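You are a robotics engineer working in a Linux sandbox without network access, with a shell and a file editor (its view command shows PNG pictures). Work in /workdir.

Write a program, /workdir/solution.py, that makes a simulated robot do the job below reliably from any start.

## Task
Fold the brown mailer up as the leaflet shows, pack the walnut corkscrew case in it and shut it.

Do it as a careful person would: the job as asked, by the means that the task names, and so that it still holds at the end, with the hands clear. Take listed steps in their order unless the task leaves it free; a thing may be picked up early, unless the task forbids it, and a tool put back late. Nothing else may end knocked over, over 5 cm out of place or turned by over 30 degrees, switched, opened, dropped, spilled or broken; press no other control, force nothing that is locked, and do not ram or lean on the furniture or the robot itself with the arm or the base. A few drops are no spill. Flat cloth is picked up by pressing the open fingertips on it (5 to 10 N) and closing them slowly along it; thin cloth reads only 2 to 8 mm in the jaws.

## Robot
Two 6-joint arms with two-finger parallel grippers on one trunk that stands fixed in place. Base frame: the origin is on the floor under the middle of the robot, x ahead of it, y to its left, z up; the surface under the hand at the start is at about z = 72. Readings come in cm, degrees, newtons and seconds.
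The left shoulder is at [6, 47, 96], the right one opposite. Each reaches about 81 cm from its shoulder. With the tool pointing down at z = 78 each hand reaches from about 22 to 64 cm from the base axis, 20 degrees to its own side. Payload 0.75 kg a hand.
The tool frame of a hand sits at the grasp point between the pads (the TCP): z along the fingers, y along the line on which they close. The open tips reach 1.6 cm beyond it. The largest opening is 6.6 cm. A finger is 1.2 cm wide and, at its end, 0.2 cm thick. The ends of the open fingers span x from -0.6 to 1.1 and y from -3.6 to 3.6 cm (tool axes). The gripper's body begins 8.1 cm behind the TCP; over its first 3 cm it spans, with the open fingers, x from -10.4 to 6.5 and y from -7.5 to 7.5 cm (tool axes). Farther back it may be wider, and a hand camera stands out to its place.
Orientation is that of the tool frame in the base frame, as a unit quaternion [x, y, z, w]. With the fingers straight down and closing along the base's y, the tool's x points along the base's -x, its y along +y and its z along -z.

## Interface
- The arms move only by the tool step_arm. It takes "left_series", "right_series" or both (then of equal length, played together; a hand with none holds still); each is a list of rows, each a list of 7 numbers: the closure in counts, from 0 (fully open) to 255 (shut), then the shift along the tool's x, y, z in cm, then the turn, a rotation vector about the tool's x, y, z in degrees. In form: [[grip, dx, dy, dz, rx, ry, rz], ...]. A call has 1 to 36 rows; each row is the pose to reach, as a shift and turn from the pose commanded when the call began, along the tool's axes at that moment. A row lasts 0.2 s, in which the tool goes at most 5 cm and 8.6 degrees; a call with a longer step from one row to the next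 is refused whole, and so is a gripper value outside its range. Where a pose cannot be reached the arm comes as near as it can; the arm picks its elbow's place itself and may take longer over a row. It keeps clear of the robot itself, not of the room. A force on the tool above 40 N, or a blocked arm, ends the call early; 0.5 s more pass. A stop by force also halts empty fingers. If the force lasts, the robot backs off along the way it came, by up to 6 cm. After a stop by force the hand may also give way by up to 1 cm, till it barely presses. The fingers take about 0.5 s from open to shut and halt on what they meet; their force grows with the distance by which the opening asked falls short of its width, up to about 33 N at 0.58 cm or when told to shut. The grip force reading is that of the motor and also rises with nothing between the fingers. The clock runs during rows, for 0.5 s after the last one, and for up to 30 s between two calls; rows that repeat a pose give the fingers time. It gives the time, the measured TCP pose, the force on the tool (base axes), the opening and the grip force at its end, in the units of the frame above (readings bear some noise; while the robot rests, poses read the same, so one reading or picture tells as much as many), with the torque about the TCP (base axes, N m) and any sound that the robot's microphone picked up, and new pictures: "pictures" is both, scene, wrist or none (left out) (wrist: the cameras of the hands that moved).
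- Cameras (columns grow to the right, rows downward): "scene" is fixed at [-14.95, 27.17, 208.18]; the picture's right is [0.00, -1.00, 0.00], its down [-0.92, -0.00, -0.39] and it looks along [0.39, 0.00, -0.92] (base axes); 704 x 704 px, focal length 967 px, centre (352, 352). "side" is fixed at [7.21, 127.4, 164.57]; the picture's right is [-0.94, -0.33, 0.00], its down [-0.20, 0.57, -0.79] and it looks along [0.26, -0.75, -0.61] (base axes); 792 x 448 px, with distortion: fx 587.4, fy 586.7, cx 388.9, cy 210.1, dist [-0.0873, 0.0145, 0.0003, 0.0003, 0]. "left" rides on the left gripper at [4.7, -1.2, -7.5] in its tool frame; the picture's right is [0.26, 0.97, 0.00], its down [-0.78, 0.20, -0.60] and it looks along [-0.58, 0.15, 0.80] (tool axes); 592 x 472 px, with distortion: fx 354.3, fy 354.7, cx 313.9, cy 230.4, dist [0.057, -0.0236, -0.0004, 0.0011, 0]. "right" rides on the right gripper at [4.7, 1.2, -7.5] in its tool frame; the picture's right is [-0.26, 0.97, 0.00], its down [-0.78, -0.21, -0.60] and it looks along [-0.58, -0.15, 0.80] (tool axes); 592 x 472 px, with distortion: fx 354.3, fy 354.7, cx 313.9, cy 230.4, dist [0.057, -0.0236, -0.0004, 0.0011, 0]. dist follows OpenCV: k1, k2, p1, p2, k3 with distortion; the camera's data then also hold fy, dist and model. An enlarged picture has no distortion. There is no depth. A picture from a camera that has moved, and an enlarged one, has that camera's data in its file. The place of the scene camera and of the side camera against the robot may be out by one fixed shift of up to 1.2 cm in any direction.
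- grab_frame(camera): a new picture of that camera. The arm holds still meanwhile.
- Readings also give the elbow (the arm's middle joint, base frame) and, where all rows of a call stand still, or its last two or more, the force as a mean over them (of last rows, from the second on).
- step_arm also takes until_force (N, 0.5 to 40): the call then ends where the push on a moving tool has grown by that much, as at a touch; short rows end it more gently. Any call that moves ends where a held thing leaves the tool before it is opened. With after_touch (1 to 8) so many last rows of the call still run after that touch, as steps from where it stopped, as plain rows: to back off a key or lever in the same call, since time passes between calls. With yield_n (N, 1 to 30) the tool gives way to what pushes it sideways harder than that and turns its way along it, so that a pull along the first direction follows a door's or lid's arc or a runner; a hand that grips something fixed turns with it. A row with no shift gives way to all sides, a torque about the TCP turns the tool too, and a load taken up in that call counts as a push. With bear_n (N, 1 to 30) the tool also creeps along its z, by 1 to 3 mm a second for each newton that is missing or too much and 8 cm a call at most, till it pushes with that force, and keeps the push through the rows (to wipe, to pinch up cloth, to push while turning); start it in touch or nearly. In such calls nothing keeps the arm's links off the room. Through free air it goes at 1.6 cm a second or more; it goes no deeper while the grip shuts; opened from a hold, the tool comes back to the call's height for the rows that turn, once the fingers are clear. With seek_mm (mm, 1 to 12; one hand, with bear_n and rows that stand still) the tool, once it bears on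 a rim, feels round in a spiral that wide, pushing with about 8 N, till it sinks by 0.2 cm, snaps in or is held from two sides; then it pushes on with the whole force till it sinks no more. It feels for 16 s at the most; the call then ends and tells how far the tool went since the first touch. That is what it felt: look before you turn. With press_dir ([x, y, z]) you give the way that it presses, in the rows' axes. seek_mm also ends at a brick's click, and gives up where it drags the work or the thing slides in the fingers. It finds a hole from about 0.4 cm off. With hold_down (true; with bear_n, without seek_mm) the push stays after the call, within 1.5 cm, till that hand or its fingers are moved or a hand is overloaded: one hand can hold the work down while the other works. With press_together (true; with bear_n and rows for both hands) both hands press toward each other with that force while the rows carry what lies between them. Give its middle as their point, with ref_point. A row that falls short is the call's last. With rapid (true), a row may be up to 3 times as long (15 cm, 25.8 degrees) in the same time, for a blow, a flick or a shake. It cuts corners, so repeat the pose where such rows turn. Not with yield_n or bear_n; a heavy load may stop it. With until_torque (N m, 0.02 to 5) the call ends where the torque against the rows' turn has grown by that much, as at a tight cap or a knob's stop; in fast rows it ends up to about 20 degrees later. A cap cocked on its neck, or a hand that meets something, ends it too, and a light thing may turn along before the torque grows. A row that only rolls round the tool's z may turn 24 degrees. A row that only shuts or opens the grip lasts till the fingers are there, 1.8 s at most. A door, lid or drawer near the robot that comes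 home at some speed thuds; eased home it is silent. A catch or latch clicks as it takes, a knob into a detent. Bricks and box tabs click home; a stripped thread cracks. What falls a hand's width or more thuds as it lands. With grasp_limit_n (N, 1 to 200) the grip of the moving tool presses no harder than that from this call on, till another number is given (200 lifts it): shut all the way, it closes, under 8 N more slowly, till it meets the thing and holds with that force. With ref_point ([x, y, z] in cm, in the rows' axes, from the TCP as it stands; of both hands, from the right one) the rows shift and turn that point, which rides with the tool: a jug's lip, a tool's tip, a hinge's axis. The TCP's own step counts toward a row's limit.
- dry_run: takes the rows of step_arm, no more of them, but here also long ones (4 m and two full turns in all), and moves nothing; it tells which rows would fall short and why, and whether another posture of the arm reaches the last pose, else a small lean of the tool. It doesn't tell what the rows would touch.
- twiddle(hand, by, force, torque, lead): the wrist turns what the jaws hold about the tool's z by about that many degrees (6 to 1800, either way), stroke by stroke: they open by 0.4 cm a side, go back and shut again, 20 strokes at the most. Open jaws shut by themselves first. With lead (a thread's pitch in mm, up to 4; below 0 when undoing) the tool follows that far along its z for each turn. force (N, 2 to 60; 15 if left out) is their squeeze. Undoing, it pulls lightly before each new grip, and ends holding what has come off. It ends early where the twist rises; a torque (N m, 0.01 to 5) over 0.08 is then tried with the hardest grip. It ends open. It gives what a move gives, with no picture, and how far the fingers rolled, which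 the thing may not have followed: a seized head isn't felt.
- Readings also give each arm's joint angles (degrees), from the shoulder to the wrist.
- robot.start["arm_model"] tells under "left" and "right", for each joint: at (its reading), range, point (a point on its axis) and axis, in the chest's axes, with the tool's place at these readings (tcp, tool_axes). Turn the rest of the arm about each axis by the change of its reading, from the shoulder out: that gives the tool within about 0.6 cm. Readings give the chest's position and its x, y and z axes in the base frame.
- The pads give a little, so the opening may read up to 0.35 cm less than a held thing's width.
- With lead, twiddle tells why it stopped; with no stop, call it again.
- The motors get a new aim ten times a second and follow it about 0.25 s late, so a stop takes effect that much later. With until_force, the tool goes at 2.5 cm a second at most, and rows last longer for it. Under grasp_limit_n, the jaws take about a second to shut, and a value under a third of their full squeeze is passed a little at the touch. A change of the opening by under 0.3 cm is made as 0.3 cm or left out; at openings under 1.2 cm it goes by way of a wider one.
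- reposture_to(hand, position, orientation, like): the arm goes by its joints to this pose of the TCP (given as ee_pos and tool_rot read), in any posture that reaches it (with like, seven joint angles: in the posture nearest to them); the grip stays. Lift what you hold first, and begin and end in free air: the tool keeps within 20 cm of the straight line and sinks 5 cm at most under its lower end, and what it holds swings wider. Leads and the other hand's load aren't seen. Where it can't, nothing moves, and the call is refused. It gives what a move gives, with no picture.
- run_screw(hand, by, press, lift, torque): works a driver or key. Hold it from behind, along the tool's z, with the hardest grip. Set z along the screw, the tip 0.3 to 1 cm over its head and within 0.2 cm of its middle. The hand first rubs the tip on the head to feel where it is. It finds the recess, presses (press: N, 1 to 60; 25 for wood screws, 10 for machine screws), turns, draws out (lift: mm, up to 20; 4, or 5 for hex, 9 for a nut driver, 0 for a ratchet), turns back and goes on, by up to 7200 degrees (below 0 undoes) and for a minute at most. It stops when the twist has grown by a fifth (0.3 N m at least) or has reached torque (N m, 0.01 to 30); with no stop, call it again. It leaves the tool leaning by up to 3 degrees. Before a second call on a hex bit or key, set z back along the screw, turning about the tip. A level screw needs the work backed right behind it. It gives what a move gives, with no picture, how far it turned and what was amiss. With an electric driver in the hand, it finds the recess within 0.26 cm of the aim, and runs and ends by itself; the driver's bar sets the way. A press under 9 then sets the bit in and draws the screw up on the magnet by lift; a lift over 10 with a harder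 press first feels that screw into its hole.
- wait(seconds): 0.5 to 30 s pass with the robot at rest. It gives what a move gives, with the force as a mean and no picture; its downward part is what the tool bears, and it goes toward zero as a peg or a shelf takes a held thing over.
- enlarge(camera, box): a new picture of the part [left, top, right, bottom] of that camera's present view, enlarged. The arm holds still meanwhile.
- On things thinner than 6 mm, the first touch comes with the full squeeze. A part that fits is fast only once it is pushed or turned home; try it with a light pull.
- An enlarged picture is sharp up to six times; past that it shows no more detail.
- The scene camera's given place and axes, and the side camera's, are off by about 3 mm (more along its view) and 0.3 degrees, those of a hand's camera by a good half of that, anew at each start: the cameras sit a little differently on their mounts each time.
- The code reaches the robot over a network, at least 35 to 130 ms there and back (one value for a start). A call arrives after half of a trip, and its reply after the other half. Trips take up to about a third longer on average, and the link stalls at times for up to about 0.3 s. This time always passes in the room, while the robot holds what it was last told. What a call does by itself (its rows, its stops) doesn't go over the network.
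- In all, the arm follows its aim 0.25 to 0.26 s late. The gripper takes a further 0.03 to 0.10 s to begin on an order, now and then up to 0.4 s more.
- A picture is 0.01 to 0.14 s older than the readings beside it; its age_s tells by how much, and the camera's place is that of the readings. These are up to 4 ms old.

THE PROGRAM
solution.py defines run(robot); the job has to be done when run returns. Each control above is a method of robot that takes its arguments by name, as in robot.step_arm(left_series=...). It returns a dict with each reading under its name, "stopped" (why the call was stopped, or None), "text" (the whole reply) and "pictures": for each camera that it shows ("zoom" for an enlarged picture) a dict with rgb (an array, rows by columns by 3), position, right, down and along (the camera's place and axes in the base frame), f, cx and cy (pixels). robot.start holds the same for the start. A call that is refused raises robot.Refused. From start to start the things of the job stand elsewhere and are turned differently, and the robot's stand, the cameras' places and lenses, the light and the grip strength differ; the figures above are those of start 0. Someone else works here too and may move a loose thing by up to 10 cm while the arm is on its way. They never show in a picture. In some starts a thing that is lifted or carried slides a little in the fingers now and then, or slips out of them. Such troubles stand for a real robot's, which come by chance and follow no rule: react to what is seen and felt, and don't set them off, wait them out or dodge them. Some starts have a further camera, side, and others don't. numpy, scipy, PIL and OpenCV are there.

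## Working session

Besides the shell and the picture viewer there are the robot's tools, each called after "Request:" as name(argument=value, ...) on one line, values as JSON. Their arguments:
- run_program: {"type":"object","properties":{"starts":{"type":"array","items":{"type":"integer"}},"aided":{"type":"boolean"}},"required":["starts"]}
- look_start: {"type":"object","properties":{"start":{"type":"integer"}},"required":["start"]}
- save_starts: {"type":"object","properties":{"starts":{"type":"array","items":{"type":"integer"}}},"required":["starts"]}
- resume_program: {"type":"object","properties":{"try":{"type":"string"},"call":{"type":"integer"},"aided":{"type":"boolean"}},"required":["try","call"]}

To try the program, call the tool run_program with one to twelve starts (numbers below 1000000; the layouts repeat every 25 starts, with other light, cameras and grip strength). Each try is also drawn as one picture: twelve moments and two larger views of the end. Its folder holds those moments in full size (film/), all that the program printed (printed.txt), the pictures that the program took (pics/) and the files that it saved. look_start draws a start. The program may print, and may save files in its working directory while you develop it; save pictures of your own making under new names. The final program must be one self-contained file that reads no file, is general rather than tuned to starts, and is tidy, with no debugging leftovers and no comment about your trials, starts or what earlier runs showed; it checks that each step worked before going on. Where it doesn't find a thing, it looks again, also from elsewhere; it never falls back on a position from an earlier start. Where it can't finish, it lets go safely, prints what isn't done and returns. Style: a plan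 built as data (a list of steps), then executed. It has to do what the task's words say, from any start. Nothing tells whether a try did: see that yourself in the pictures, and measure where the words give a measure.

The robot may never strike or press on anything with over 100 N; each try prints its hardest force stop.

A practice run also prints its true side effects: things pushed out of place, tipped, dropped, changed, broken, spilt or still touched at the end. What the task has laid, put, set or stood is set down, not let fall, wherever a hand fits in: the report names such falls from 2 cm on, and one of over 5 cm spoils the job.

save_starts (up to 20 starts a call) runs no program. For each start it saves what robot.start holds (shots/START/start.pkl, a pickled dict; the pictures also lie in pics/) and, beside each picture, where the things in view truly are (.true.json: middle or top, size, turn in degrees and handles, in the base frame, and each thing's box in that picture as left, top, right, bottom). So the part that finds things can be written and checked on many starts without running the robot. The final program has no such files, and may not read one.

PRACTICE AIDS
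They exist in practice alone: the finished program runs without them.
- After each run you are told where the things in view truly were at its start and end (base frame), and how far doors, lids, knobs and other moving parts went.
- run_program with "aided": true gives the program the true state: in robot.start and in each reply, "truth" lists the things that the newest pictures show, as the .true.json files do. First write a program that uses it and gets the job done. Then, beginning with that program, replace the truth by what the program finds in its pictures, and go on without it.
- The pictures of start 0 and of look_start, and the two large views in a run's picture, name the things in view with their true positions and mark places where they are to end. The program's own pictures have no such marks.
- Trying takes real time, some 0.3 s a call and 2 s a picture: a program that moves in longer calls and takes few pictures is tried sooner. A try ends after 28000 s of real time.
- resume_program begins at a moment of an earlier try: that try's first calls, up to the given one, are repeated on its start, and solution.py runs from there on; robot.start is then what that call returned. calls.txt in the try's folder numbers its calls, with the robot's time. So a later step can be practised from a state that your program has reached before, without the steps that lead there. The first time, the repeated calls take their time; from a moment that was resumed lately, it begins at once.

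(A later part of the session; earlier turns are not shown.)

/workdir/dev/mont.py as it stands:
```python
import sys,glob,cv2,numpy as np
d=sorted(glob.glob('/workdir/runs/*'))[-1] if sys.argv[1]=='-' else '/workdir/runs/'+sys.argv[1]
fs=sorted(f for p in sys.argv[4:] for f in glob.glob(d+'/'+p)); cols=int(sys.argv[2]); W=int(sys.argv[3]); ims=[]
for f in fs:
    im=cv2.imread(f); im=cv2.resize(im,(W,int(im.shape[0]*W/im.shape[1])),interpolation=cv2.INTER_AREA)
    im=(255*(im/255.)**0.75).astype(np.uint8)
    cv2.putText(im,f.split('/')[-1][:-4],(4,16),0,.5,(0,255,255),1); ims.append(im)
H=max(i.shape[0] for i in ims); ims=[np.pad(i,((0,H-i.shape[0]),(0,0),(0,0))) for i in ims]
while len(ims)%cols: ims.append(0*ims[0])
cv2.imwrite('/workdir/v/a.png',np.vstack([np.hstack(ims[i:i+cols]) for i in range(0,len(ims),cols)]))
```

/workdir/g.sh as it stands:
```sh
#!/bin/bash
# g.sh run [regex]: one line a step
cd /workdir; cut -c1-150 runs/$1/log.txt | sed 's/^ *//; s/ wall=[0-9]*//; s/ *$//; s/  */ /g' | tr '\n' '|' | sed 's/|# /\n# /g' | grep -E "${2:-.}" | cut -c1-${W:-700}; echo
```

```bash
cd /workdir && sed -n 292,470p src/f_job.py; cat src/g_plan.py
```

```text
        self.stroke(hand, [station(a, s) for a, s in ((140, 0.3), (122, 0.2), (105, 0.1), (88, 0), (72, 0))], 8)
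        self.angles.update({"front": 87, "left front ear": -15, "right front ear": -15})
        self.lift_off((hand,), 9)
        self.note("off", (hand,))

    def lift_lid(self, hand, to=76):
        """Lift a wing's rear edge on one corner of a fingertip, roll the other corner in under it and carry it up."""
        def station(a, tilt, turn, load=1.0):
            edge = on_panel("lid", {"back": a, "lid": min(0.8 * a, 11) * load}, 9.0, 18.86)
            R = rot(tilt * np.array([0.34, 0.94, 0])) @ aim(np.interp(a, [25, to], [-110, -97]) + turn, 5.5 + 0.2 * tilt, 90)
            push = np.interp(a, [10, 16, 30, to], [6.5, 5, 4, 2.3]) * np.array([-0.4, -0.92, 0])
            return tips(edge - (0, 0, np.interp(a, [35, to], [0, 1.5])), R, -OPEN / 2, -0.3), OPEN, load * push

        self.hold(other(hand), tips((2.5, 0.3, CARD), aim(105, 16, 180), x=-0.3))
        self.catch(hand, station(0, 0, 14))
        self.stroke(hand, [station(a, 0, 14) for a in (1.5, 2.5, 4, 6)], 2.5)
        self.note("lifted", (hand,))
        self.stroke(hand, [station(7, 14, 14), station(8, 30, 14), station(8, 30, -6)], 2.5)
        self.note("rolled", (hand,))
        self.stroke(hand, [station(a, 30, -6) for a in (10, 12, 15, 18, 22, 26, 30)], 3)
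        self.note("past", (hand,))
        self.stroke(hand, [station(a, np.interp(a, [30, 60], [30, 12]), -4) for a in np.linspace(30, to, 8)[1:]], 6)
        self.note("up", (hand,))
        self.dwell(3)
        self.stroke(hand, [station(a, 12, 0, 0) for a in (to - 15, to - 30, to - 45, to - 54)], 10)
        self.angles["back"] = 38
        self.lift_off((hand,), 7)
        self.note("off", (hand,))

    def raise_back(self, hand):
        """Push the lid over from behind, sliding towards its crease so that the back wall takes the bend."""
        def station(a, load=1.0):
            R = rot((-np.interp(a, [38, 90, 130], [14, 20, 24]), 0, 0)) @ aim(180, np.interp(a, [38, 100], [45, 25]))
            folds = {"back": a, "lid": load * np.interp(a, [38, 65, 115, 140], [0, 10, 10, 5])}
            x, y = np.interp(a, [80, 130], [3, 0.5]), np.interp(a, [114, 140], [22, 10.8])
            point = on_panel("lid", folds, 4.8, 24.15) - (1.8, 0, 2) if a < 80 else on_panel("lid", folds, x, y)
            push = np.interp(a, [38, 60, 130, 145], [0, 26, 26, 36]) / (y - 5.15)
            return tips(point, R, -0.2), 0, load * push * np.array([0, -sin(radians(a)), cos(radians(a))])

        self.hold(other(hand), tips((15.8, 0, CARD), aim(180, 25, 180), x=-0.3))
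        T = pose((0, 1.3, 0)) @ station(self.angles["back"], 0)[0]
        self.swing((hand,), back_off(T, 8), 0)
        self.go((hand,), T, 10, free=True)
        self.stroke(hand, [station(a) for a in np.linspace(self.angles["back"], 110, 9)], 10)
        self.note("upright", (hand,))
        self.stroke(hand, [station(a) for a in np.linspace(116, DEEPEST, 8)], 7)
        self.note("over", (hand,))
        self.dwell(7)
        self.stroke(hand, [station(a, 0) for a in (140, 130, 120, 110, 95, 81)], 12)
        self.angles.update({"back": 88, "lid": 9, "left back ear": -13, "right back ear": -13})
        self.lift_off((hand,), 6)
        self.note("off", (hand,))

    def grip(self, hand, T, above, gap, force):
        """Take a standing panel by its faces and hold the mailer down by it."""
        self.swing((hand,), above, gap)
        self.go((hand,), T, 9, free=True)
        self.rig.rest((hand,), 4, 0)
        self.go((hand,), [T, T], 3, force=[(0, 0, -3), (0, 0, -force)])
        self.holder = (hand, self.world(hand, T), force)
        self.rig.arms[hand].braced = True
        self.note("gripped", (hand,))

    def grip_front(self, hand):
        T = tips((4.0, -5.15, 2.7), aim(180, 42))
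        if self.angles[hand + " outer"] > 60:
            T = tips((4.3, -5.15, 2.7), aim(180, 29, 180))
        self.grip(hand, T, raised(T, 5), 3, 10)

    def fold_ear(self, hand, wall):
        name = f"right {wall} ear"

        def station(b, load=1.0):
            folds = {wall: np.interp(b, [0, 20, 100, 140], [self.angles[wall], 90, 90, 90 if wall == "front" else 81]), name: b}
            push = 2.0 * load * panel_poses(folds)[name][:3, 2] - (0, 0, np.interp(b, [60, 120], [0, 0.5]))
            if wall == "back":
                R = aim(np.interp(b, [0, 80, 155], [192, 168, 154]), 53, 90)
                return tips(on_panel(name, folds, 12.0, 7.3), R, 0, np.interp(b, [0, 60, 120], [1.0, 0.6, -0.3])), 0, push
            point = on_panel(name, folds, 12.0, -7.3)
            gap = float(np.clip(point[1] + 7.2, 1.5, 5.5))
            return tips(point, aim(180, 36), -gap / 2 - np.interp(b, [0, 40, 110], [0.6, 0.2, 0]), np.interp(b, [20, 60], [0.25, -0.2])), gap, push

        self.grip_front(other(hand))
        self.nudged = False
        T, gap, push = station(-18)
        T = pose(-0.8 * unit(push)) @ T
        self.swing((hand,), back_off(T, 7), gap)
        self.go((hand,), T, 9, free=True)
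        self.stroke(hand, [station(b) for b in np.linspace(-12, 155, 15)], 5)
        self.note("over", (hand,))
        self.dwell(7)
        T, gap, _ = station(80)
        self.stroke(hand, [station(b, 0) for b in (140, 120, 100, 80)] + [(back_off(raised(T, 1), 7), gap, (0, 0, 0))], 9)
        self.angles[f"{hand} {wall} ear"] = 96
        self.note("off", (hand,))

    def lift_side(self, hand):
        """Tilt the mailer by its front wall, put the fingers under the side flap's edge and carry it up."""
        def station(a, t, load=1.0):
            R = aim(np.interp(a, [40, 90], [180, 168]), 42)
            folds, slope = side_folds(a, t), a + t
            point = on_panel("right inner", folds, 18.97, -2.2) + 2.2 * (rot_y(14.6) @ R[:, 2]) * np.array([1, 0, 1])
            if slope > 63:
                point = on_panel("right inner", folds, 16.8, -2.2)
            push = load * 2.0 * np.array([-sin(radians(slope)), 0, cos(radians(slope))])
            return tips(point, R, 0, -0.3), 2.0, push

        self.grip_front(other(hand))
        helper, held, force = self.holder
        s, far = SIDE[hand], 9.0 if self.angles[other(hand) + " outer"] > 60 else 19.0
        tilt = degrees(3.6 / (19 + far))
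        tilted = self.box @ turn_about(inv(self.box) @ held, (-s * far, 0, 0), (0, -s * tilt, 0))
        T, gap, _ = station(12, 8)
        self.swing((hand,), pose((4, 0, 6)) @ T, gap)
        self.rig.arms[helper].braced = False
        self.rig.move({helper: [held, tilted]}, 3)
        self.note("tilted", (helper,))
        self.go((hand,), [pose((3, 0, 0)) @ T, T], 8, free=True)
        self.note("under", (hand,))
        self.stroke(hand, [station(13, 10), station(15, 12)], 2)
        self.rig.arms[helper].braced = True
        self.note("down", (hand,))
        self.stroke(hand, [station(a, np.interp(a, [15, 40], [12, 14])) for a in (22, 30, 40, 50, 60, 70, 80, 88)], 6)
        self.note("up", (hand,))
        self.stroke(hand, [station(90, t) for t in (30, 50, 70)], 6)
        self.note("over", (hand,))
        self.dwell(4)
        self.stroke(hand, [station(a, t, 0) for a, t in ((80, 55), (65, 45), (50, 35), (38, 28))], 9)
        self.angles.update({hand + " outer": 48, hand + " top": 35})
        self.lift_off((hand,), 4)
        self.note("off", (hand,))

    def roll_side(self, hand):
        """Push the inner wall over the ears and down with one finger while the other backs the outer wall, then clamp."""
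        def station(a, t, load=1.0):
            folds, slope = side_folds(a, t), a + t
            point = on_panel("right inner", folds, np.interp(t, [110, 150], [17.4, 18.0]), -1.5)
            gap = max(np.interp(t, [90, 115], [9.7, 9.05]) - point[0], 2.0 if t < 100 else 0)
            push = load * np.interp(t, [40, 80, 110], [1.5, 3, 4]) * panel_poses(folds)["right inner"][:3, 2]
            R = rot((12, 0, 0)) @ aim(180, np.interp(slope, [110, 180], [12, 2]), -90)
            return tips(point, R, -gap / 2 - np.interp(slope, [150, 210], [0.2, 0])), gap, push * [t < 105, 0, 1]

        def backing(a, lean, gap):
            """With the flap curled already, the outer finger stands the wall up while the inner one passes over it."""
            push = np.interp(a, [45, 90], [0, 4]) * panel_poses({"right outer": a})["right outer"][:3, 2]
            point = on_panel("right outer", {"right outer": a}, 12.9, -1.5)
            return tips(point, rot((12, 0, 0)) @ aim(180, lean, -90), gap / 2), gap, push

        def clamp(lean, gap):
            return tips((9.0, -1.5, 1.1), rot((12, 0, 0)) @ aim(180, lean, -90), gap / 2), 0, (0, 0, 0)

        self.grip_front(other(hand))
        clicks = self.rig.clicks
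        if self.angles[hand + " top"] + self.angles[hand + " inner"] < 72:
            T, gap, _ = station(38, 28)
            T = pose((0.8, 0, 0)) @ T
            self.swing((hand,), raised(T, 5), gap)
            way = [station(*w) for w in ((50, 38), (62, 48), (74, 58), (84, 70), (89, 82), (90, 94), (90, 106))]
        else:
            T = backing(25, 22, OPEN)[0]
            self.swing((hand,), back_off(T, 8), OPEN)
            way = [backing(*w) for w in ((45, 22, OPEN), (68, 22, OPEN), (90, 24, OPEN), (90, 24, 4.6), (90, 12, 4))]
        self.go((hand,), T, 9, free=True)
        self.stroke(hand, way, 6)
        self.note("t106", (hand,))
        self.stroke(hand, [station(90, t) for t in (118, 130, 140, 150, 158)], 4)
        self.note("t160", (hand,))
        self.stroke(hand, [clamp(-3, 2.0)] * 3, 3)
        self.note("clamp", (hand,))
        for out, back in ((8, -6), (12, -8), (14, -10), (14, -10)):
            for lean in (out, back):
                self.stroke(hand, [clamp(lean, self.rig.arms[hand].gap)], 3)
                self.note("rock", (hand,))
            if self.rig.clicks > clicks:
                break
        self.stroke(hand, [clamp(0, self.rig.arms[hand].gap)], 3)
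        T = station(90, 180)[0]
        self.stroke(hand, [(T, 2.4, (0, 0, 0))] * 2 + [(raised(T, 7), 2.4, (0, 0, 0))], 9)
        folds = {"outer": 46, "top": 42, "inner": 68}
# ---------------------------------------------------------------- the plan

Step = namedtuple("Step", "name act done creases tries needed", defaults=((), 4, True))


def make_plan(job):
    """The steps in their order; each tells by what was last seen whether it is done."""
    def fold(name, act, crease, least, *creases, tries=4):
        return Step(name, act, lambda: job.angles[crease] >= least, (crease, *creases), tries)

    def stage(name, place, steps, clear=True):
        """Steps for which the mailer has to stand at a place, led by those that see to it."""
        def unless_over(check):
            return lambda: all(step.done() for step in steps if step.needed) or check()

        return [Step(f"move the case out of the way of {name}", partial(job.move_case, place),
                     unless_over(lambda: not clear or job.packed or job.case_clear(place)), tries=5),
                Step(f"set the mailer square for {name}", partial(job.bring, place),
                     unless_over(partial(job.stands_at, place)), tries=8)] + steps

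    def calibrated(hand, place=None):
        return lambda: hand in job.surveyed and (place is None or apart(job.surveyed[hand], place)[0] < 9)

    lying = flat(37.8, max(4.5, job.edge + 19), -90)
    plan = [Step(f"calibrate the {hand} arm", partial(job.survey, hand), calibrated(hand)) for hand in HANDS]
    plan.append(Step("find the case", job.seek_case, job.case_known))
    plan += stage("the front wall", lying, [
        *[Step(f"calibrate the {hand} arm at the place of work", partial(job.survey, hand), calibrated(hand, lying))
          for hand in HANDS],
        *[Step(f"feel the table with the {hand} hand", partial(job.feel, hand), lambda hand=hand: hand in job.felt)
          for hand in HANDS],
        fold("raise the front wall", partial(job.raise_front, "left"), "front", 76, "left front ear", "right front ear", tries=6)])
    plan += stage("the back wall", flat(35, max(4.5, job.edge + 18.5), -85), [
        fold("lift the lid", partial(job.lift_lid, "left"), "back", 24, "lid"),
        fold("raise the back wall", partial(job.raise_back, "left"), "back", 72, "lid")])
    walls = [fold(f"fold in the {hand} {wall} ear", partial(job.fold_ear, hand, wall), f"{hand} {wall} ear", 74)
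             for hand in HANDS for wall in ("back", "front")]
    walls.append(Step("set the back wall upright", partial(job.nudge_back, "right"), lambda: job.nudged, ("back", "lid"), needed=False))
    for hand in HANDS[::-1]:
        walls += [fold(f"raise the {hand} outer wall", partial(job.lift_side, hand), hand + " outer", 32, hand + " top"),
                  Step(f"roll in the {hand} inner wall", partial(job.roll_side, hand), partial(job.locked, hand),
                       (hand + " outer", hand + " top", hand + " inner"))]
    plan += stage("the ears and side walls", flat(38, 2.5, -89), walls)
    plan += stage("packing", flat(38, 2.5, -89), [Step("pack the case", job.pack, lambda: job.packed, tries=6)], clear=False)
    plan += stage("the lid", flat(40, 1.5, -91), [
        *[fold(f"fold the {hand} wing", partial(job.fold_wing, hand), hand + " wing", 86) for hand in HANDS[::-1]],
        Step("fold the tuck flap", job.fold_tuck, lambda: job.angles["tuck"] >= 36 or job.angles["lid"] >= 66, ("tuck",)),
        fold("close the lid", job.close_lid, "lid", 66, "tuck")])
    return plan + [fold("press the lid home", job.press_lid, "lid", 87, "tuck")]


def execute(job, plan):
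    """Always do the first step that is not done, and look at what came of it; gives the step that would not work."""
    tried = Counter()
    while True:
        step = next((step for step in plan if (step.needed or tried[step.name] < step.tries) and not step.done()), None)
        if step is None or tried[step.name] >= step.tries:
            return step
        tried[step.name] += 1
        print(step.name)
        try:
            step.act()
            job.park()
        except (Failed, job.rig.robot.Refused) as why:
            print(f"    stopped: {why}")
            job.recover()
        job.look(*step.creases)


def run(robot):
    job = Job(robot)
    try:
        job.rig.swing({hand: parked(hand) for hand in HANDS})
        job.look()
        stuck = execute(job, make_plan(job))
        if stuck:
            raise Failed(f"could not {stuck.name}")
        print("Done: the case is in the mailer and the mailer is shut.")
    except (Failed, robot.Refused, ArithmeticError, ValueError) as why:
        job.recover()
        print(f"Gave up: {why}. Not done: {'' if job.packed else 'folding the mailer up, packing the case and '}shutting the mailer.")
```

```bash
cd /workdir && cat dev/devlib.py dev/all.py dev/ed.py; cat l.sh; ls runs | tail -12
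```

```text
import pickle, time, os
np.set_printoptions(precision=2, suppress=True, linewidth=200)
def say(*a):
    open('log.txt','a').write(' '.join(str(x) for x in a)+'\n')
TNAMES={'front wall':'front','back wall':'back','lid':'lid','tuck flap':'tuck'}
for h in HANDS:
    for a,b in (('front ear','front ear'),('back ear','back ear'),('outer wall','outer'),('wall top','top'),('inner wall','inner'),('lid wing','wing')): TNAMES[f'{h} {a}']=f'{h} {b}'
SHORT={n:(''.join(w[0] for w in n.split()) if ' ' in n else {'front':'F','back':'B'}.get(n,n)) for n in TNAMES.values()}
def truth_box(reply):
    T={t['name']:t for t in reply.get('truth') or []}
    ang={TNAMES[k[13:]]:t['now'] for k,t in T.items() if k[13:] in TNAMES}
    case=[(t['centre'],t['yaw'],t.get('tilt')) for k,t in T.items() if 'walnut' in k]
    m=T.get('brown mailer'); return (flat(*m['centre'][:2],m['yaw']) if m else None),ang,(case[0] if case else None),(m or {}).get('tilt')
def show(ang,old={}): return ' '.join(f'{SHORT[k]}={v:.0f}' for k,v in sorted(ang.items()) if k in SHORT and abs(v-old.get(k,0))>2.5)
def where(B): return f'@{B[0,3]:.1f},{B[1,3]:.1f} {yaw_of(B):.0f}' if B is not None else ''
def wsnap(rig,h,name,off,half=70):
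    sg=-SIDE[h]
    right=np.array([.26*sg,.97,0]); down=np.array([-.78,.2*sg,-.6]); along=np.array([-.58,.15*sg,.8]); d=np.array(off)-[4.7,-1.2*sg,-7.5]
    u=354*(d@right)/(d@along)+314; v=354*(d@down)/(d@along)+230
    u=np.clip(u,half*1.25,592-half*1.25); v=np.clip(v,half,472-half)
    r=rig.robot.enlarge(camera=h,box=[int(u-half*1.25),int(v-half),int(u+half*1.25),int(v+half)])
    cv2.imwrite(f'{name}_w.png',r['pictures']['zoom']['rgb'][:,:,::-1]); return r
class Counted:
    """counts the calls and remembers the last pictures' replies"""
    def __init__(s,robot,n=0): s.robot=robot; s.start=robot.start; s.Refused=robot.Refused; s.n=n; s.last={}; s._h=[]
    def __getattr__(s,name):
        def call(**k):
            s.n+=1; r=getattr(s.robot,name)(**k); s.last[name]=r; s.hist=getattr(s,'_h',[])
            s.hist.append(truth_box(r)[1]); del s.hist[:-30]
            odd=[l for l in r.get('text','').split('\n') if l.strip() and not l.startswith(('time:','left_','right_','chest ','left joints','right joints','truth','stops so far'))]
            if odd and name not in('grab_frame','enlarge') and 'pictures' not in k: say('      TXT',' | '.join(odd)[:220])
            return r
        return call
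def packpic(p): return {**{k:v for k,v in p.items() if k!='rgb'},'png':cv2.imencode('.png',np.asarray(p['rgb']))[1]}
class Logged(Job):
    """the real job; the truth, where there is one, is only written to the log"""
    D=np.eye(4); n=0; tseen={}; pics={}; marks=True; forces=False; step=''; said={}
    def __init__(self,robot): Job0.__init__(self,Counted(robot)); self.scene0=robot.start['pictures']['scene']
    def go(self,hands,way,*a,**k): self.aimed=way[-1] if isinstance(way,list) else way; return Job0.go(self,hands,way,*a,**k)
    def stroke(self,hand,way,*a,**k): self.aimed=way[-1][0]; return Job0.stroke(self,hand,way,*a,**k)
    def note(self,tag,hands=('right',),y=0):
        out=[]; f=lambda v:'('+' '.join(f'{x:.1f}' for x in v)+')'
        for hand in hands:
            a=self.rig.arms[hand]; T=inv(self.box)@a.true(); G=inv(self.box)@(self.world(hand,self.aimed) if hasattr(self,'aimed') and tag not in('off','rubbed','tilted','dragged','took','set','pulled') else a.true_at(a.goal))
            if tag!='off': out.append(f"{hand[0].upper()}{f(apply(T,TIP)-apply(G,TIP))} g{a.gap:.1f} "+(f"{(self.box[:3,:3].T@a.force).round().astype(int)}" if self.forces else f"F{np.linalg.norm(a.force):.0f}"))
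        H=self.holder
        if H and H[0] not in hands:
            a=self.rig.arms[H[0]]; out.append(f"H{f(self.box[:3,:3].T@(apply(a.true(),TIP)-apply(H[1],TIP)))}"+(f"{(self.box[:3,:3].T@a.force).round().astype(int)}" if self.forces else f"F{np.linalg.norm(a.force):.0f}"))
        B,ang,case,tilt=truth_box(self.rig.reply)
        say('   ',tag,*out,show(ang,self.tseen),where(B),f't{tilt}' if tilt else '')
        if tag in self.pics: self.n+=1; wsnap(self.rig,hands[0],f'{self.n:02d}{tag}',self.pics[tag],45)
    def begin(self,name):
        self.step=name; self.rig.take(self.rig.robot.wait(seconds=0.5)) if self.marks else 0
        say(f"# {name}  t={self.rig.reply['time']:.0f} call={self.rig.robot.n} wall={time.time()-T0:.0f}")
        if self.marks:
            d={k:v for k,v in self.__dict__.items() if k not in('rig','eyes')}
            pickle.dump((d,{h:a.__dict__ for h,a in self.rig.arms.items()},self.rig.clicks,{'camera':self.eyes.camera},self.scene0),open(f's{self.rig.robot.n}.pkl','wb'))
    def recover(self):
        import traceback; say('   FAIL',traceback.format_exc().strip().split('\n')[-1][:200]); Job0.recover(self)
    def check_case(self,within):
        case=self.case; E=self.eyes.from_hand('right',case[:3,3]); spots=np.mgrid[-5:5.1:0.25,-5:5.1:0.25,2.8:3].reshape(3,-1).T; uv=E.view.project(apply(case,spots))
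        red=spots[E.view.inside(uv)&(E.view.at(E.tone,uv)>RED),:2]; say('    band',len(red)/16,red.mean(0) if len(red) else '')
        pickle.dump((packpic(self.rig.robot.last['grab_frame']['pictures']['right']),E.view.pose,case),open(f'wrist{self.rig.robot.n:03d}.pkl','wb'))
        Job0.check_case(self,within)
    def observe(self,creases):
        R=self.rig.robot; before=(self.box,dict(self.angles),self.case); seen=dict(self.seen); t=time.time(); err=None
        try: Job0.observe(self,creases)
        except Failed as e: err=e
        full,zoom=R.last['grab_frame'],R.last.get('enlarge',R.last['grab_frame'])
        B,ang,case,tilt=truth_box(full); B2,ang2,case2,_=truth_box(zoom); ang={**ang2,**ang}; B=B if B is not None else B2; case=case or case2
        self.tseen={**self.tseen,**ang}
        if B is not None and max(self.angles.values())<5 and self.box is not None: self.D=pose(self.box[:3,3]-B[:3,3])
        pickle.dump(dict(step=self.step,creases=creases,before=before,seen=seen,after=(self.box,dict(self.angles),self.case),full=packpic(full['pictures']['scene']),zoom=packpic(list(zoom['pictures'].values())[0]),
                         box=B,D=self.D,angles=self.tseen,shown=list(ang),case=case,tilt=tilt,camera=self.eyes.camera,edge=self.edge),open(f'look{R.n:03d}.pkl','wb'))
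        if err: say('    => LOOK FAILED',err); raise err
        off=''
        if B is not None:
            E=inv(self.D@B)@self.box; e=np.r_[E[:2,3],yaw_of(E)]
            off=' '.join(f'{SHORT[k]}!{v:.0f}' for k,v in ang.items() if abs(v-self.angles[k])>7)+(f' POSE!{e}' if np.any(np.abs(e)>(.3,.3,1.5)) else '')
            if case and self.case is not None and np.linalg.norm((self.D@flat(*case[0][:2],0)-self.case)[:2,3])>.5: off+=f' CASE!{case}'
        say('    =>',show(self.angles,seen),where(self.box),off,'packed' if self.packed and before[2] is None and 'case' in self.step else '',
            'case'+where(self.case) if self.case is not None and (before[2] is None or apart(before[2],self.case)[0]>.5) else '',f'tilt{tilt}' if tilt else '')
Job0,Job,make_plan0=Job,Logged,make_plan
def make_plan(job):
    def wrapped(step):
        def act(): job.begin(step.name); step.act()
        return step._replace(act=act)
    return [wrapped(s) for s in make_plan0(job)]
T0=time.time(); run0=run; print0=print
def print(*a):
    print0(*a) if not a[0].startswith(('calibrate','feel','set the','raise','lift','fold','roll','move','pack','close','press','find')) else 0
    if a[0].startswith(('Done','Gave')): say('END',a[0],f'wall={time.time()-T0:.0f}')
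def load_job(run,call,robot,cls=Logged):
    d,arms,clicks,e,scene=pickle.load(open(f'/workdir/runs/{run}/s{call}.pkl','rb'))
    for h,v in list(arms.items()): arms[h]=Arm.__new__(Arm); arms[h].__dict__.update(v)
    j=cls.__new__(cls); j.__dict__.update(d); j.rig=Rig.__new__(Rig); R=Counted(robot,call); j.rig.__dict__.update(robot=R,arms=arms,clicks=clicks,reply=robot.start)
    j.eyes=Eyes.__new__(Eyes); j.eyes.__dict__.update(e,rig=j.rig,robot=R,scene=View(scene),sights={h:[] for h in HANDS}); return j
def finish(j):
    left=execute(j,make_plan(j)); say('LEFT',left and left.name,f"t={j.rig.reply['time']:.0f} wall={time.time()-T0:.0f}"); j.recover() if j.holder else 0
import re
class Src:
    def __init__(s,p): s.p=p; s.t=open(p).read()
    def put(s,name,text,indent='    '):
        m=re.search(r'\n'+indent+r'(@staticmethod\n'+indent+r')?def '+name+r'\(.*?(?=\n\n'+indent+r'(@staticmethod|def )|\n\n\n|\n*\Z)',s.t,re.S); assert m,name
        s.t=s.t[:m.start()]+('\n'+text.strip('\n') if text else '')+s.t[m.end():]
        s.t=s.t.replace('\n\n\n    def','\n\n    def'); return s
    def rep(s,a,b,n=1):
        assert a in s.t,a; s.t=s.t.replace(a,b) if n==0 else s.t.replace(a,b,n); return s
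    def save(s): open(s.p,'w').write(s.t)
#!/bin/bash
cd /workdir; d=$(ls -d runs/* | tail -1); cut -c1-${W:-230} $d/log.txt; tail -1 $d/calls.txt | cut -c1-60; [ -n "$1" ] && python3 dev/mont.py - "$@"; true
074_start20
074_start21
074_start5
074_start8
075_start1
075_start13
075_start17
075_start23
075_start24
075_start3
075_start5
075_start9
```

Request:
resume_program(try="075_start13", call=90, aided=true)

```text
start 13: the program ran to its end; ended at 147 s after 9 calls; force stops 1, the hardest at 40 N; side effects: mailer back is still touched; picture: runs/076_start13/film.png
truly, at the start (base frame, cm): brown mailer middle [34.7, 7.7, 72.1], turned -81.0 degrees; walnut corkscrew case middle [55.5, -11.3, 73.4], turned 104.0 degrees; brown mailer inside top [35.1, 7.7, 72.3], turned -81.0 degrees; brown mailer left back ear middle [40.4, 19.4, 72.1], turned to 0.0 degrees (shut 90.0, open 0.0); brown mailer left lid wing middle [48.1, 19.3, 72.1], turned to 0.0 degrees (shut 90.0, open 0.0); brown mailer left inner wall middle [32.2, 24.1, 72.1], turned to 0.0 degrees (shut 90.0, open 0.0); brown mailer left wall top middle [32.6, 21.5, 72.1], turned to -0.0 degrees (shut 90.0, open 0.0); brown mailer left outer wall middle [33.0, 18.8, 72.1], turned to -0.0 degrees (shut 90.0, open 0.0); brown mailer back wall middle [42.1, 8.8, 72.1], turned to -0.0 degrees (shut 90.0, open 0.0); brown mailer lid middle [49.4, 9.9, 72.1], turned to -0.0 degrees (shut 90.0, open 0.0); brown mailer right inner wall middle [37.2, -8.8, 72.1], turned to 0.0 degrees (shut 90.0, open 0.0); brown mailer left front ear middle [25.7, 17.1, 72.1], turned to -0.0 degrees (shut 90.0, open 0.0); brown mailer right wall top middle [36.8, -6.1, 72.1], turned to 0.0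 degrees (shut 90.0, open 0.0); brown mailer right front ear middle [29.0, -4.0, 72.1], turned to -0.0 degrees (shut 90.0, open 0.0); brown mailer tuck flap middle [56.4, 11.0, 72.1], turned to 0.0 degrees (shut 90.0, open 0.0); brown mailer right outer wall middle [36.4, -3.4, 72.1], turned to -0.0 degrees (shut 90.0, open 0.0)
truly, at the end (base frame, cm): brown mailer middle [39.5, 4.5, 72.2], turned -92.0 degrees; walnut corkscrew case middle [61.1, -19.1, 73.4], turned 0.0 degrees; brown mailer inside top [39.9, 4.5, 72.3], turned -92.0 degrees; brown mailer back wall middle [47.0, 4.2, 72.2], turned to 0.1 degrees (shut 90.0, open 0.0); brown mailer left front ear middle [32.5, 15.5, 72.7], turned to 0.1 degrees (shut 90.0, open 0.0); brown mailer front wall middle [32.0, 4.8, 72.7], turned to 14.1 degrees (shut 90.0, open 0.0); brown mailer right back ear middle [46.5, -6.5, 72.2], turned to 0.8 degrees (shut 90.0, open 0.0); brown mailer left outer wall middle [39.9, 15.7, 72.2], turned to 0.2 degrees (shut 90.0, open 0.0); brown mailer right outer wall middle [39.0, -6.7, 72.2], turned to 0.7 degrees (shut 90.0, open 0.0); brown mailer left wall top middle [40.0, 18.5, 72.2], turned to 0.4 degrees (shut 90.0, open 0.0); brown mailer lid middle [54.4, 3.9, 72.2], turned to 0.1 degrees (shut 90.0, open 0.0); brown mailer right wall top middle [38.9, -9.5, 72.2], turned to 0.3 degrees (shut 90.0, open 0.0); brown mailer left inner wall middle [40.1, 21.1, 72.2], turned to -0.0 degrees (shut 90.0, open 0.0); brown mailer right lid wing middle [54.1, -5.5, 72.2], turned to 0.2 degrees (shut 90.0, open 0.0); brown mailer left back ear middle [47.3, 14.9, 72.2], turned to 0.4 degrees (shut 90.0, open 0.0); brown mailer right front ear middle [31.7, -5.9, 72.7], turned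 to 0.6 degrees (shut 90.0, open 0.0)
truly, parts that move: brown mailer left back ear turns from 90 (shut) to 0 (open) degrees: 0 at the start, 0 to 0.4 on the way, 0.4 at the end; brown mailer left lid wing turns from 90 (shut) to 0 (open) degrees: 0 at the start, 0 to 0 on the way, 0 at the end; brown mailer left inner wall turns from 90 (shut) to 0 (open) degrees: 0 at the start, 0 to 0 on the way, -0 at the end; brown mailer left wall top turns from 90 (shut) to 0 (open) degrees: -0 at the start, -0 to 0.4 on the way, 0.4 at the end; brown mailer left outer wall turns from 90 (shut) to 0 (open) degrees: -0 at the start, -0 to 0.3 on the way, 0.2 at the end; brown mailer back wall turns from 90 (shut) to 0 (open) degrees: -0 at the start, -0 to 0.1 on the way, 0.1 at the end; brown mailer lid turns from 90 (shut) to 0 (open) degrees: -0 at the start, -0 to 0.1 on the way, 0.1 at the end; brown mailer right inner wall turns from 90 (shut) to 0 (open) degrees: 0 at the start, 0 to 0 on the way, -0 at the end
```

```bash
cd /workdir; cat runs/076_start13/log.txt | cut -c1-260; cat runs/076_start13/calls.txt | tail -12 | cut -c1-220; ./g.sh 075_start13 front
```

```text
  F [ 2.9 -3.  -0.3] [-9.4 -7.7  3.2] [40.  42.9 81.8 47.6 40.3 98.7] [-0.01, -0.07, 0.05]
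  F [ 3.6 -1.4 -0.4] [-10.7 -10.2   5.7] [ 44.1  56.3  68.7  47.3  38.  102. ] [0.03, 0.06, -0.06]
  F [ 3.2 -1.5  0.7] [-4.2 -2.4 15. ] [ 44.2  57.6  67.   45.8  38.4 103.2] [0.31, -0.07, -0.51]
    held R(0.3 0.2 -0.1) g6.6 F16  @38.8,4.4 -88 
  F [-5.1  8.6  1.7] [-3.1 -2.  16.1] [ 44.2  57.7  66.9  45.7  38.5 103.3] [0.34, -0.08, -0.49]
  F [-2.   2.1  4.9] [-2.2 -0.8 15.8] [ 44.2  57.7  66.9  45.6  38.5 103.3] [0.28, -0.09, -0.48]
  rows 16 [[0.0, 0.0], [0.0, 0.0], [0.5, 0.68]]
  F [-10.5  -0.2  -7.8] [ 7.7  0.2 17. ] [ 44.   57.6  66.9  45.5  40.2 102. ] [0.19, -0.59, -0.39]
  rows 5 [[0.0, 0.0], [0.0, 0.0], [0.0, 0.0]]
  F [ -7.7  -2.7 -11.3] [ 6.1  1.5 16.9] [ 44.   57.6  66.9  45.4  40.2 101.8] [0.17, -0.53, -0.29]
    lifted L(-0.5 0.6 -0.3) g6.6 F14 H(0.6 -0.2 -0.1)F18 F=6 @39.0,4.5 -90 
  rows 7 [[0.0, 0.0], [0.0, 0.0], [0.0, 0.0]]
  F [-16.5   8.8  -1.7] [ 7.   0.  17.9] [ 43.9  57.6  66.9  45.4  40.2 101.6] [0.12, -0.45, -0.25]
    rolled L(-0.4 0.4 -0.5) g6.6 F19 H(0.7 -0.1 -0.1)F19 F=6 @39.0,4.4 -90 
  rows 9 [[0.03, 0.02], [0.18, 0.12], [0.27, 0.22]]
      TXT stopped in row 9 (right hand): the force on the tool passed its limit at 40 N (the readings are from after the stop); the commanded pose is now the measured one
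  F [ 0.5 -1.6  3.4] [ 0.7  1.  -0.7] [ 43.7  57.6  66.8  45.5  40.2 102.2] [0.0, 0.0, -0.03]
time: 146.5
left_ee_pos: [33.11, 11.38, 76.81]
left_tool_rot: [-0.691, 0.705, -0.148, -0.054]
left_wrist_force: [0.5, -1.6, 3.4]
left_torque: [0.04, 0.01, -0.07]
left_finger_gap: 5.85
left_gripper_force: 0.1
left_joint angles: [50.6, 29.5, 0.0, 111.8, 12.7, 21.7, 128.3]
left_elbow: [18.61, 31.59, 119.2]
right_ee_pos: [43.54, 1.66, 74.01]
right_tool_rot: [0.673, 0.671, 0.202, -0.237]
right_wrist_force: [0.7, 1.0, -0.7]
right_torque: [0.0, 0.0, -0.03]
right_finger_gap: 6.61
right_gripper_force: 0.0
right_joint angles: [43.7, 57.6, 0.0, 66.8, 45.5, 40.2, 102.2]
right_elbow: [26.6, -27.32, 106.99]
left joints allow a turn about the tool's z of: [300.0, -40.0]
right joints allow a turn about the tool's z of: [70.0, -270.0]
chest position: [0.0, -0.01, 96.01]
chest axes: [[1.0, 0.0, 0.0], [0.0, 1.0, 0.0], [0.0, 0.0, 1.0]]
stops so far: 1, the hardest at 40 N
stopped in row 9 (right hand): the 
88 121.5 s grab_frame
89 121.8 s enlarge
90 123.0 s wait
91 127.8 s step_arm
92 129.4 s step_arm
93 131.1 s step_arm
94 135.5 s step_arm
95 136.9 s step_arm
96 140.7 s step_arm
97 142.2 s step_arm
98 144.2 s step_arm
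99 146.5 s step_arm
# move the case out of the way of the front wall t=36 call=36|band 21.8125 [0.4 0.18]|=> @34.3,7.4 -81 case@52.2,-13.1 100
# move the case out of the way of the front wall t=51 call=46|band 23.25 [ 0.19 -0.06]|took R(-0.2 0.1 -0.0) g4.7 F18 @34.7,7.7 -81|set R(-0.1 0.2 0.3) g6.6 F8 @34.7,7.7 -81|=> @34.3,7.4 -81
# set the mailer square for the front wall t=71 call=60|=> @38.3,3.8 -88
# raise the front wall t=123 call=90|held R(0.3 0.1 -0.1) g6.6 F16 @38.7,4.4 -88|lifted L(-0.4 0.7 -0.3) g6.6 F15 H(0.6 -0.2 -0.1)F19 F=7 @39.0,4.4 -90|rolled L(-0.3 0.5 -0.4) g6.6 F21 H(0.6 -0.2 -0.1)F19 F=8 @39.0,4.4 -90|half L(0.3 0.0 -0.0) g5.9 F12 H(0.6 -0.1 -0.1)F20 F=45 @39.2,4.4 -91|TXT stopped in row 1 (right hand): the force on the tool passed its limit at 40 N (the readings are from after the stop); the commanded pose is|FAIL <run_path>.Failed: stopped in row 1 (right hand): the force on the tool passed its limit at 40 N (the readings are from after the stop); the c|=> F=18 @39.1,4.1 -93
# set the mailer square for the front wall t=166 call=109|
```

```bash
cd /workdir && cat dev/fake2.py | head -70; cat dev/amp.py; ls runs/076_start13 runs/076_start13/film
```

```text
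"""offline kinematic run of the whole plan: python3 dev/fake2.py [starts] ; env J=jitter, V=1 verbose"""
import sys,pickle,numpy as np,os,json,time
sys.path.insert(0,'/workdir'); os.chdir('/tmp')
import types,glob
S=types.ModuleType('S'); exec(compile(''.join(open(f).read() for f in sorted(glob.glob('/workdir/src/[a-y]_*.py'))),'/tmp/sol.py','exec'),S.__dict__); globals().update({k:v for k,v in S.__dict__.items() if k[:2]!='__'})
S.print=lambda name:J[0].begin(name) if name[0]!=' ' else print(name)
EDGE=json.load(open('/workdir/dev/edges.json'))
JIT=float(os.environ.get('J',0)); V=os.environ.get('V')
class Fake:
    Refused=ZeroDivisionError
    def __getattr__(s,n): return lambda **k: dict(time=0,text='click',stopped=None,pictures={},truth=[])
W0=dict(hh=99,plat=99,q5=99,dq=0,body=99,free=99,case=99); W=dict(W0); J=[]; CL=[0]
def least(k,v):
    W[k]=min(W[k],v)
def play(rig,paths,gaps=None,free=False,**o):
    rig.clicks+=1; n=max(len(p) for p in paths.values()); gaps=gaps if isinstance(gaps,dict) else dict.fromkeys(paths,gaps); j=J[0]; CL[0]+=n*.2+.7*np.ceil(n/36)
    card=cKDTree(apply(j.box,card_points(j.angles))); CS=j.case if j.case is not None else flat(0,0,0); case=cKDTree(apply(CS,CASE_POINTS))
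    for i in range(n):
        for h,p in paths.items():
            a=rig.arms[h]; q=p[min(i,len(p)-1)]; W['dq']=max(W['dq'],np.abs(q-a.goal).max()); a.goal=a.q=q; a.read=a.forward(q)
            if gaps.get(h) is not None:
                a.gap=a.opening=float(np.clip(np.broadcast_to(gaps[h],n)[i],0,6.6))
                if a.gap==0 and (apart(a.read,CS)[0]<3 and 'pull' not in TAG or 'loosen' in TAG[0]): a.gap=4.65
            P=apply(a.read,hand_points(a.gap)); least('q5',q[4])
            least('plat',np.hypot(np.maximum(P[:,0]-14,0),np.maximum(P[:,2]-87,0)).min())
            if not len(a.load): least('case',case.query(apply(a.read,GRIPPER))[0].min())
            if free: least('free',card.query(apply(a.read,np.vstack([GRIPPER,a.load])))[0].min())
        L,R=[apply(a.read,hand_points(a.gap)) for a in rig.arms.values()]; least('hh',cKDTree(L).query(R)[0].min())
    return True
S.Rig.play=play
def take(s,r): s.clicks+=1; return r
S.Rig.take=take
TAG=['']
LIM=dict(hh=2.5,plat=3.5,q5=12,body=1,free=1,case=1.5)
def flush():
    bad=[f'{k}={W[k]:.1f}' for k in LIM if W[k]<LIM[k]]+([f"dq={W['dq']:.0f}"] if W['dq']>16 else [])
    if 'wing' in TAG[0]: bad=[b for b in bad if b[:2]!='hh']
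    if 'pack' in TAG[0]: bad=[b for b in bad if b[:4]!='free']
    if bad or V: print('   ',f'{CL[0]:.0f}s',TAG[0],*bad)
    W.update(W0)
class FJ(Job):
    def begin(s,name): flush(); TAG[:]=[name]
    def survey(s,h):
        for T in survey_poses(s.rig.arms[h],s.box): s.rig.swing({h:T})
        s.surveyed[h]=s.box
    def pull_case(s,*a): TAG.append('pull'); print('    pull'); Job.pull_case(s,*a)
    def set_case(s,T): Job.set_case(s,T)
    def check_case(s,w): pass
    def dwell(s,t): CL[0]+=t
    def feel(s,h): z=s.rig.arms[h].shift[2]; Job.feel(s,h); s.rig.arms[h].shift[2]=z
    def nudge_back(s,h): Job.nudge_back(s,h); s.angles['back']=87
    def fold_ear(s,h,w): Job.fold_ear(s,h,w); s.angles['back']=82
    def roll_side(s,h): s.rig.clicks=-9; Job.roll_side(s,h); s.angles['back']=s.angles['front']=90
    def recover(s):
        import traceback; traceback.print_exc(limit=-4); raise SystemExit
    def look(s,*c):
        if s.case is None: s.packed=True
        if JIT and not s.holder and s.stands_at(PL[0]):
            pass
            while True:
                s.box=PL[0]@pose(np.r_[rng.uniform(-1.8,1.8,2),0]*JIT,rot_z(rng.uniform(-5,5)*JIT))
                if s.stands_at(PL[0]): break
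    def bring(s,g):
        Job.bring(s,g); PL[0]=g
for st in map(int,sys.argv[1:]):
    rng=np.random.default_rng(st); f=Fake(); f.start=pickle.load(open(f'/workdir/shots/{st%25}/start.pkl','rb'))
    T=json.load(open(f'/workdir/shots/{st%25}/pics/000_scene.true.json')); T={t['name']:t for t in (T if isinstance(T,list) else T['things'])}
    j=FJ(f); J[:]=[j]; g=lambda n:flat(*T[n]['centre'][:2],T[n]['yaw']); j.box=g('brown mailer'); j.case=g('walnut corkscrew case'); j.edge=EDGE[st%25]; PL=[j.box]
    if st>=25:
        for _ in range(99):
exec(open('/workdir/dev/vdata.py').read())
import itertools
st=pickle.load(open('/workdir/shots/13/start.pkl','rb')); arms={h:Arm(h,st) for h in HANDS}
def amp(a,T):
    q=a.reach(T); T0=a.forward(q); J=[]
    for e in np.eye(6):
        T1=a.forward(q+.01*e); J.append(np.r_[(T1-T0)[:3,3],np.radians(rotvec(T1[:3,:3]@T0[:3,:3].T))]/radians(.01))
    tau=np.radians(a.lag)*STIFFNESS; M=np.linalg.inv(np.array(J))[:3]*tau
    return max(np.linalg.norm(M@s) for s in itertools.product((-1,1),repeat=6)), q[2]-a.crook
if __name__=='__main__':
  for name,T in (('now',tips((1.2,4.5,CARD),aim(180,37,180),x=-.3)),('X4',tips((4,4.5,CARD),aim(180,37,180),x=-.3)),('45',tips((1.2,4.5,CARD),aim(180,45,180),x=-.3)),('h150',tips((1.2,4.5,CARD),aim(150,40,180),x=-.3)),('h150 50',tips((1.2,4.5,CARD),aim(150,50,180),x=-.3))):
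    print(name,[np.round(amp(arms['right'],flat(*p)@T)).tolist() for p in ((39.2,4.4,-90),(38.6,4.2,-93),(38.1,6,-89),(37.8,4.5,-90),(37,3,-90))],apply(T,GRIPPER)[:,2].min().round(1))
runs/076_start13:
calls.txt
film
film.png
log.txt
printed.txt
solution.py

runs/076_start13/film:
00_0s.png
01_12s.png
02_24s.png
03_35s.png
04_47s.png
05_62s.png
06_84s.png
07_95s.png
08_106s.png
09_121s.png
10_136s.png
11_147s.png
```

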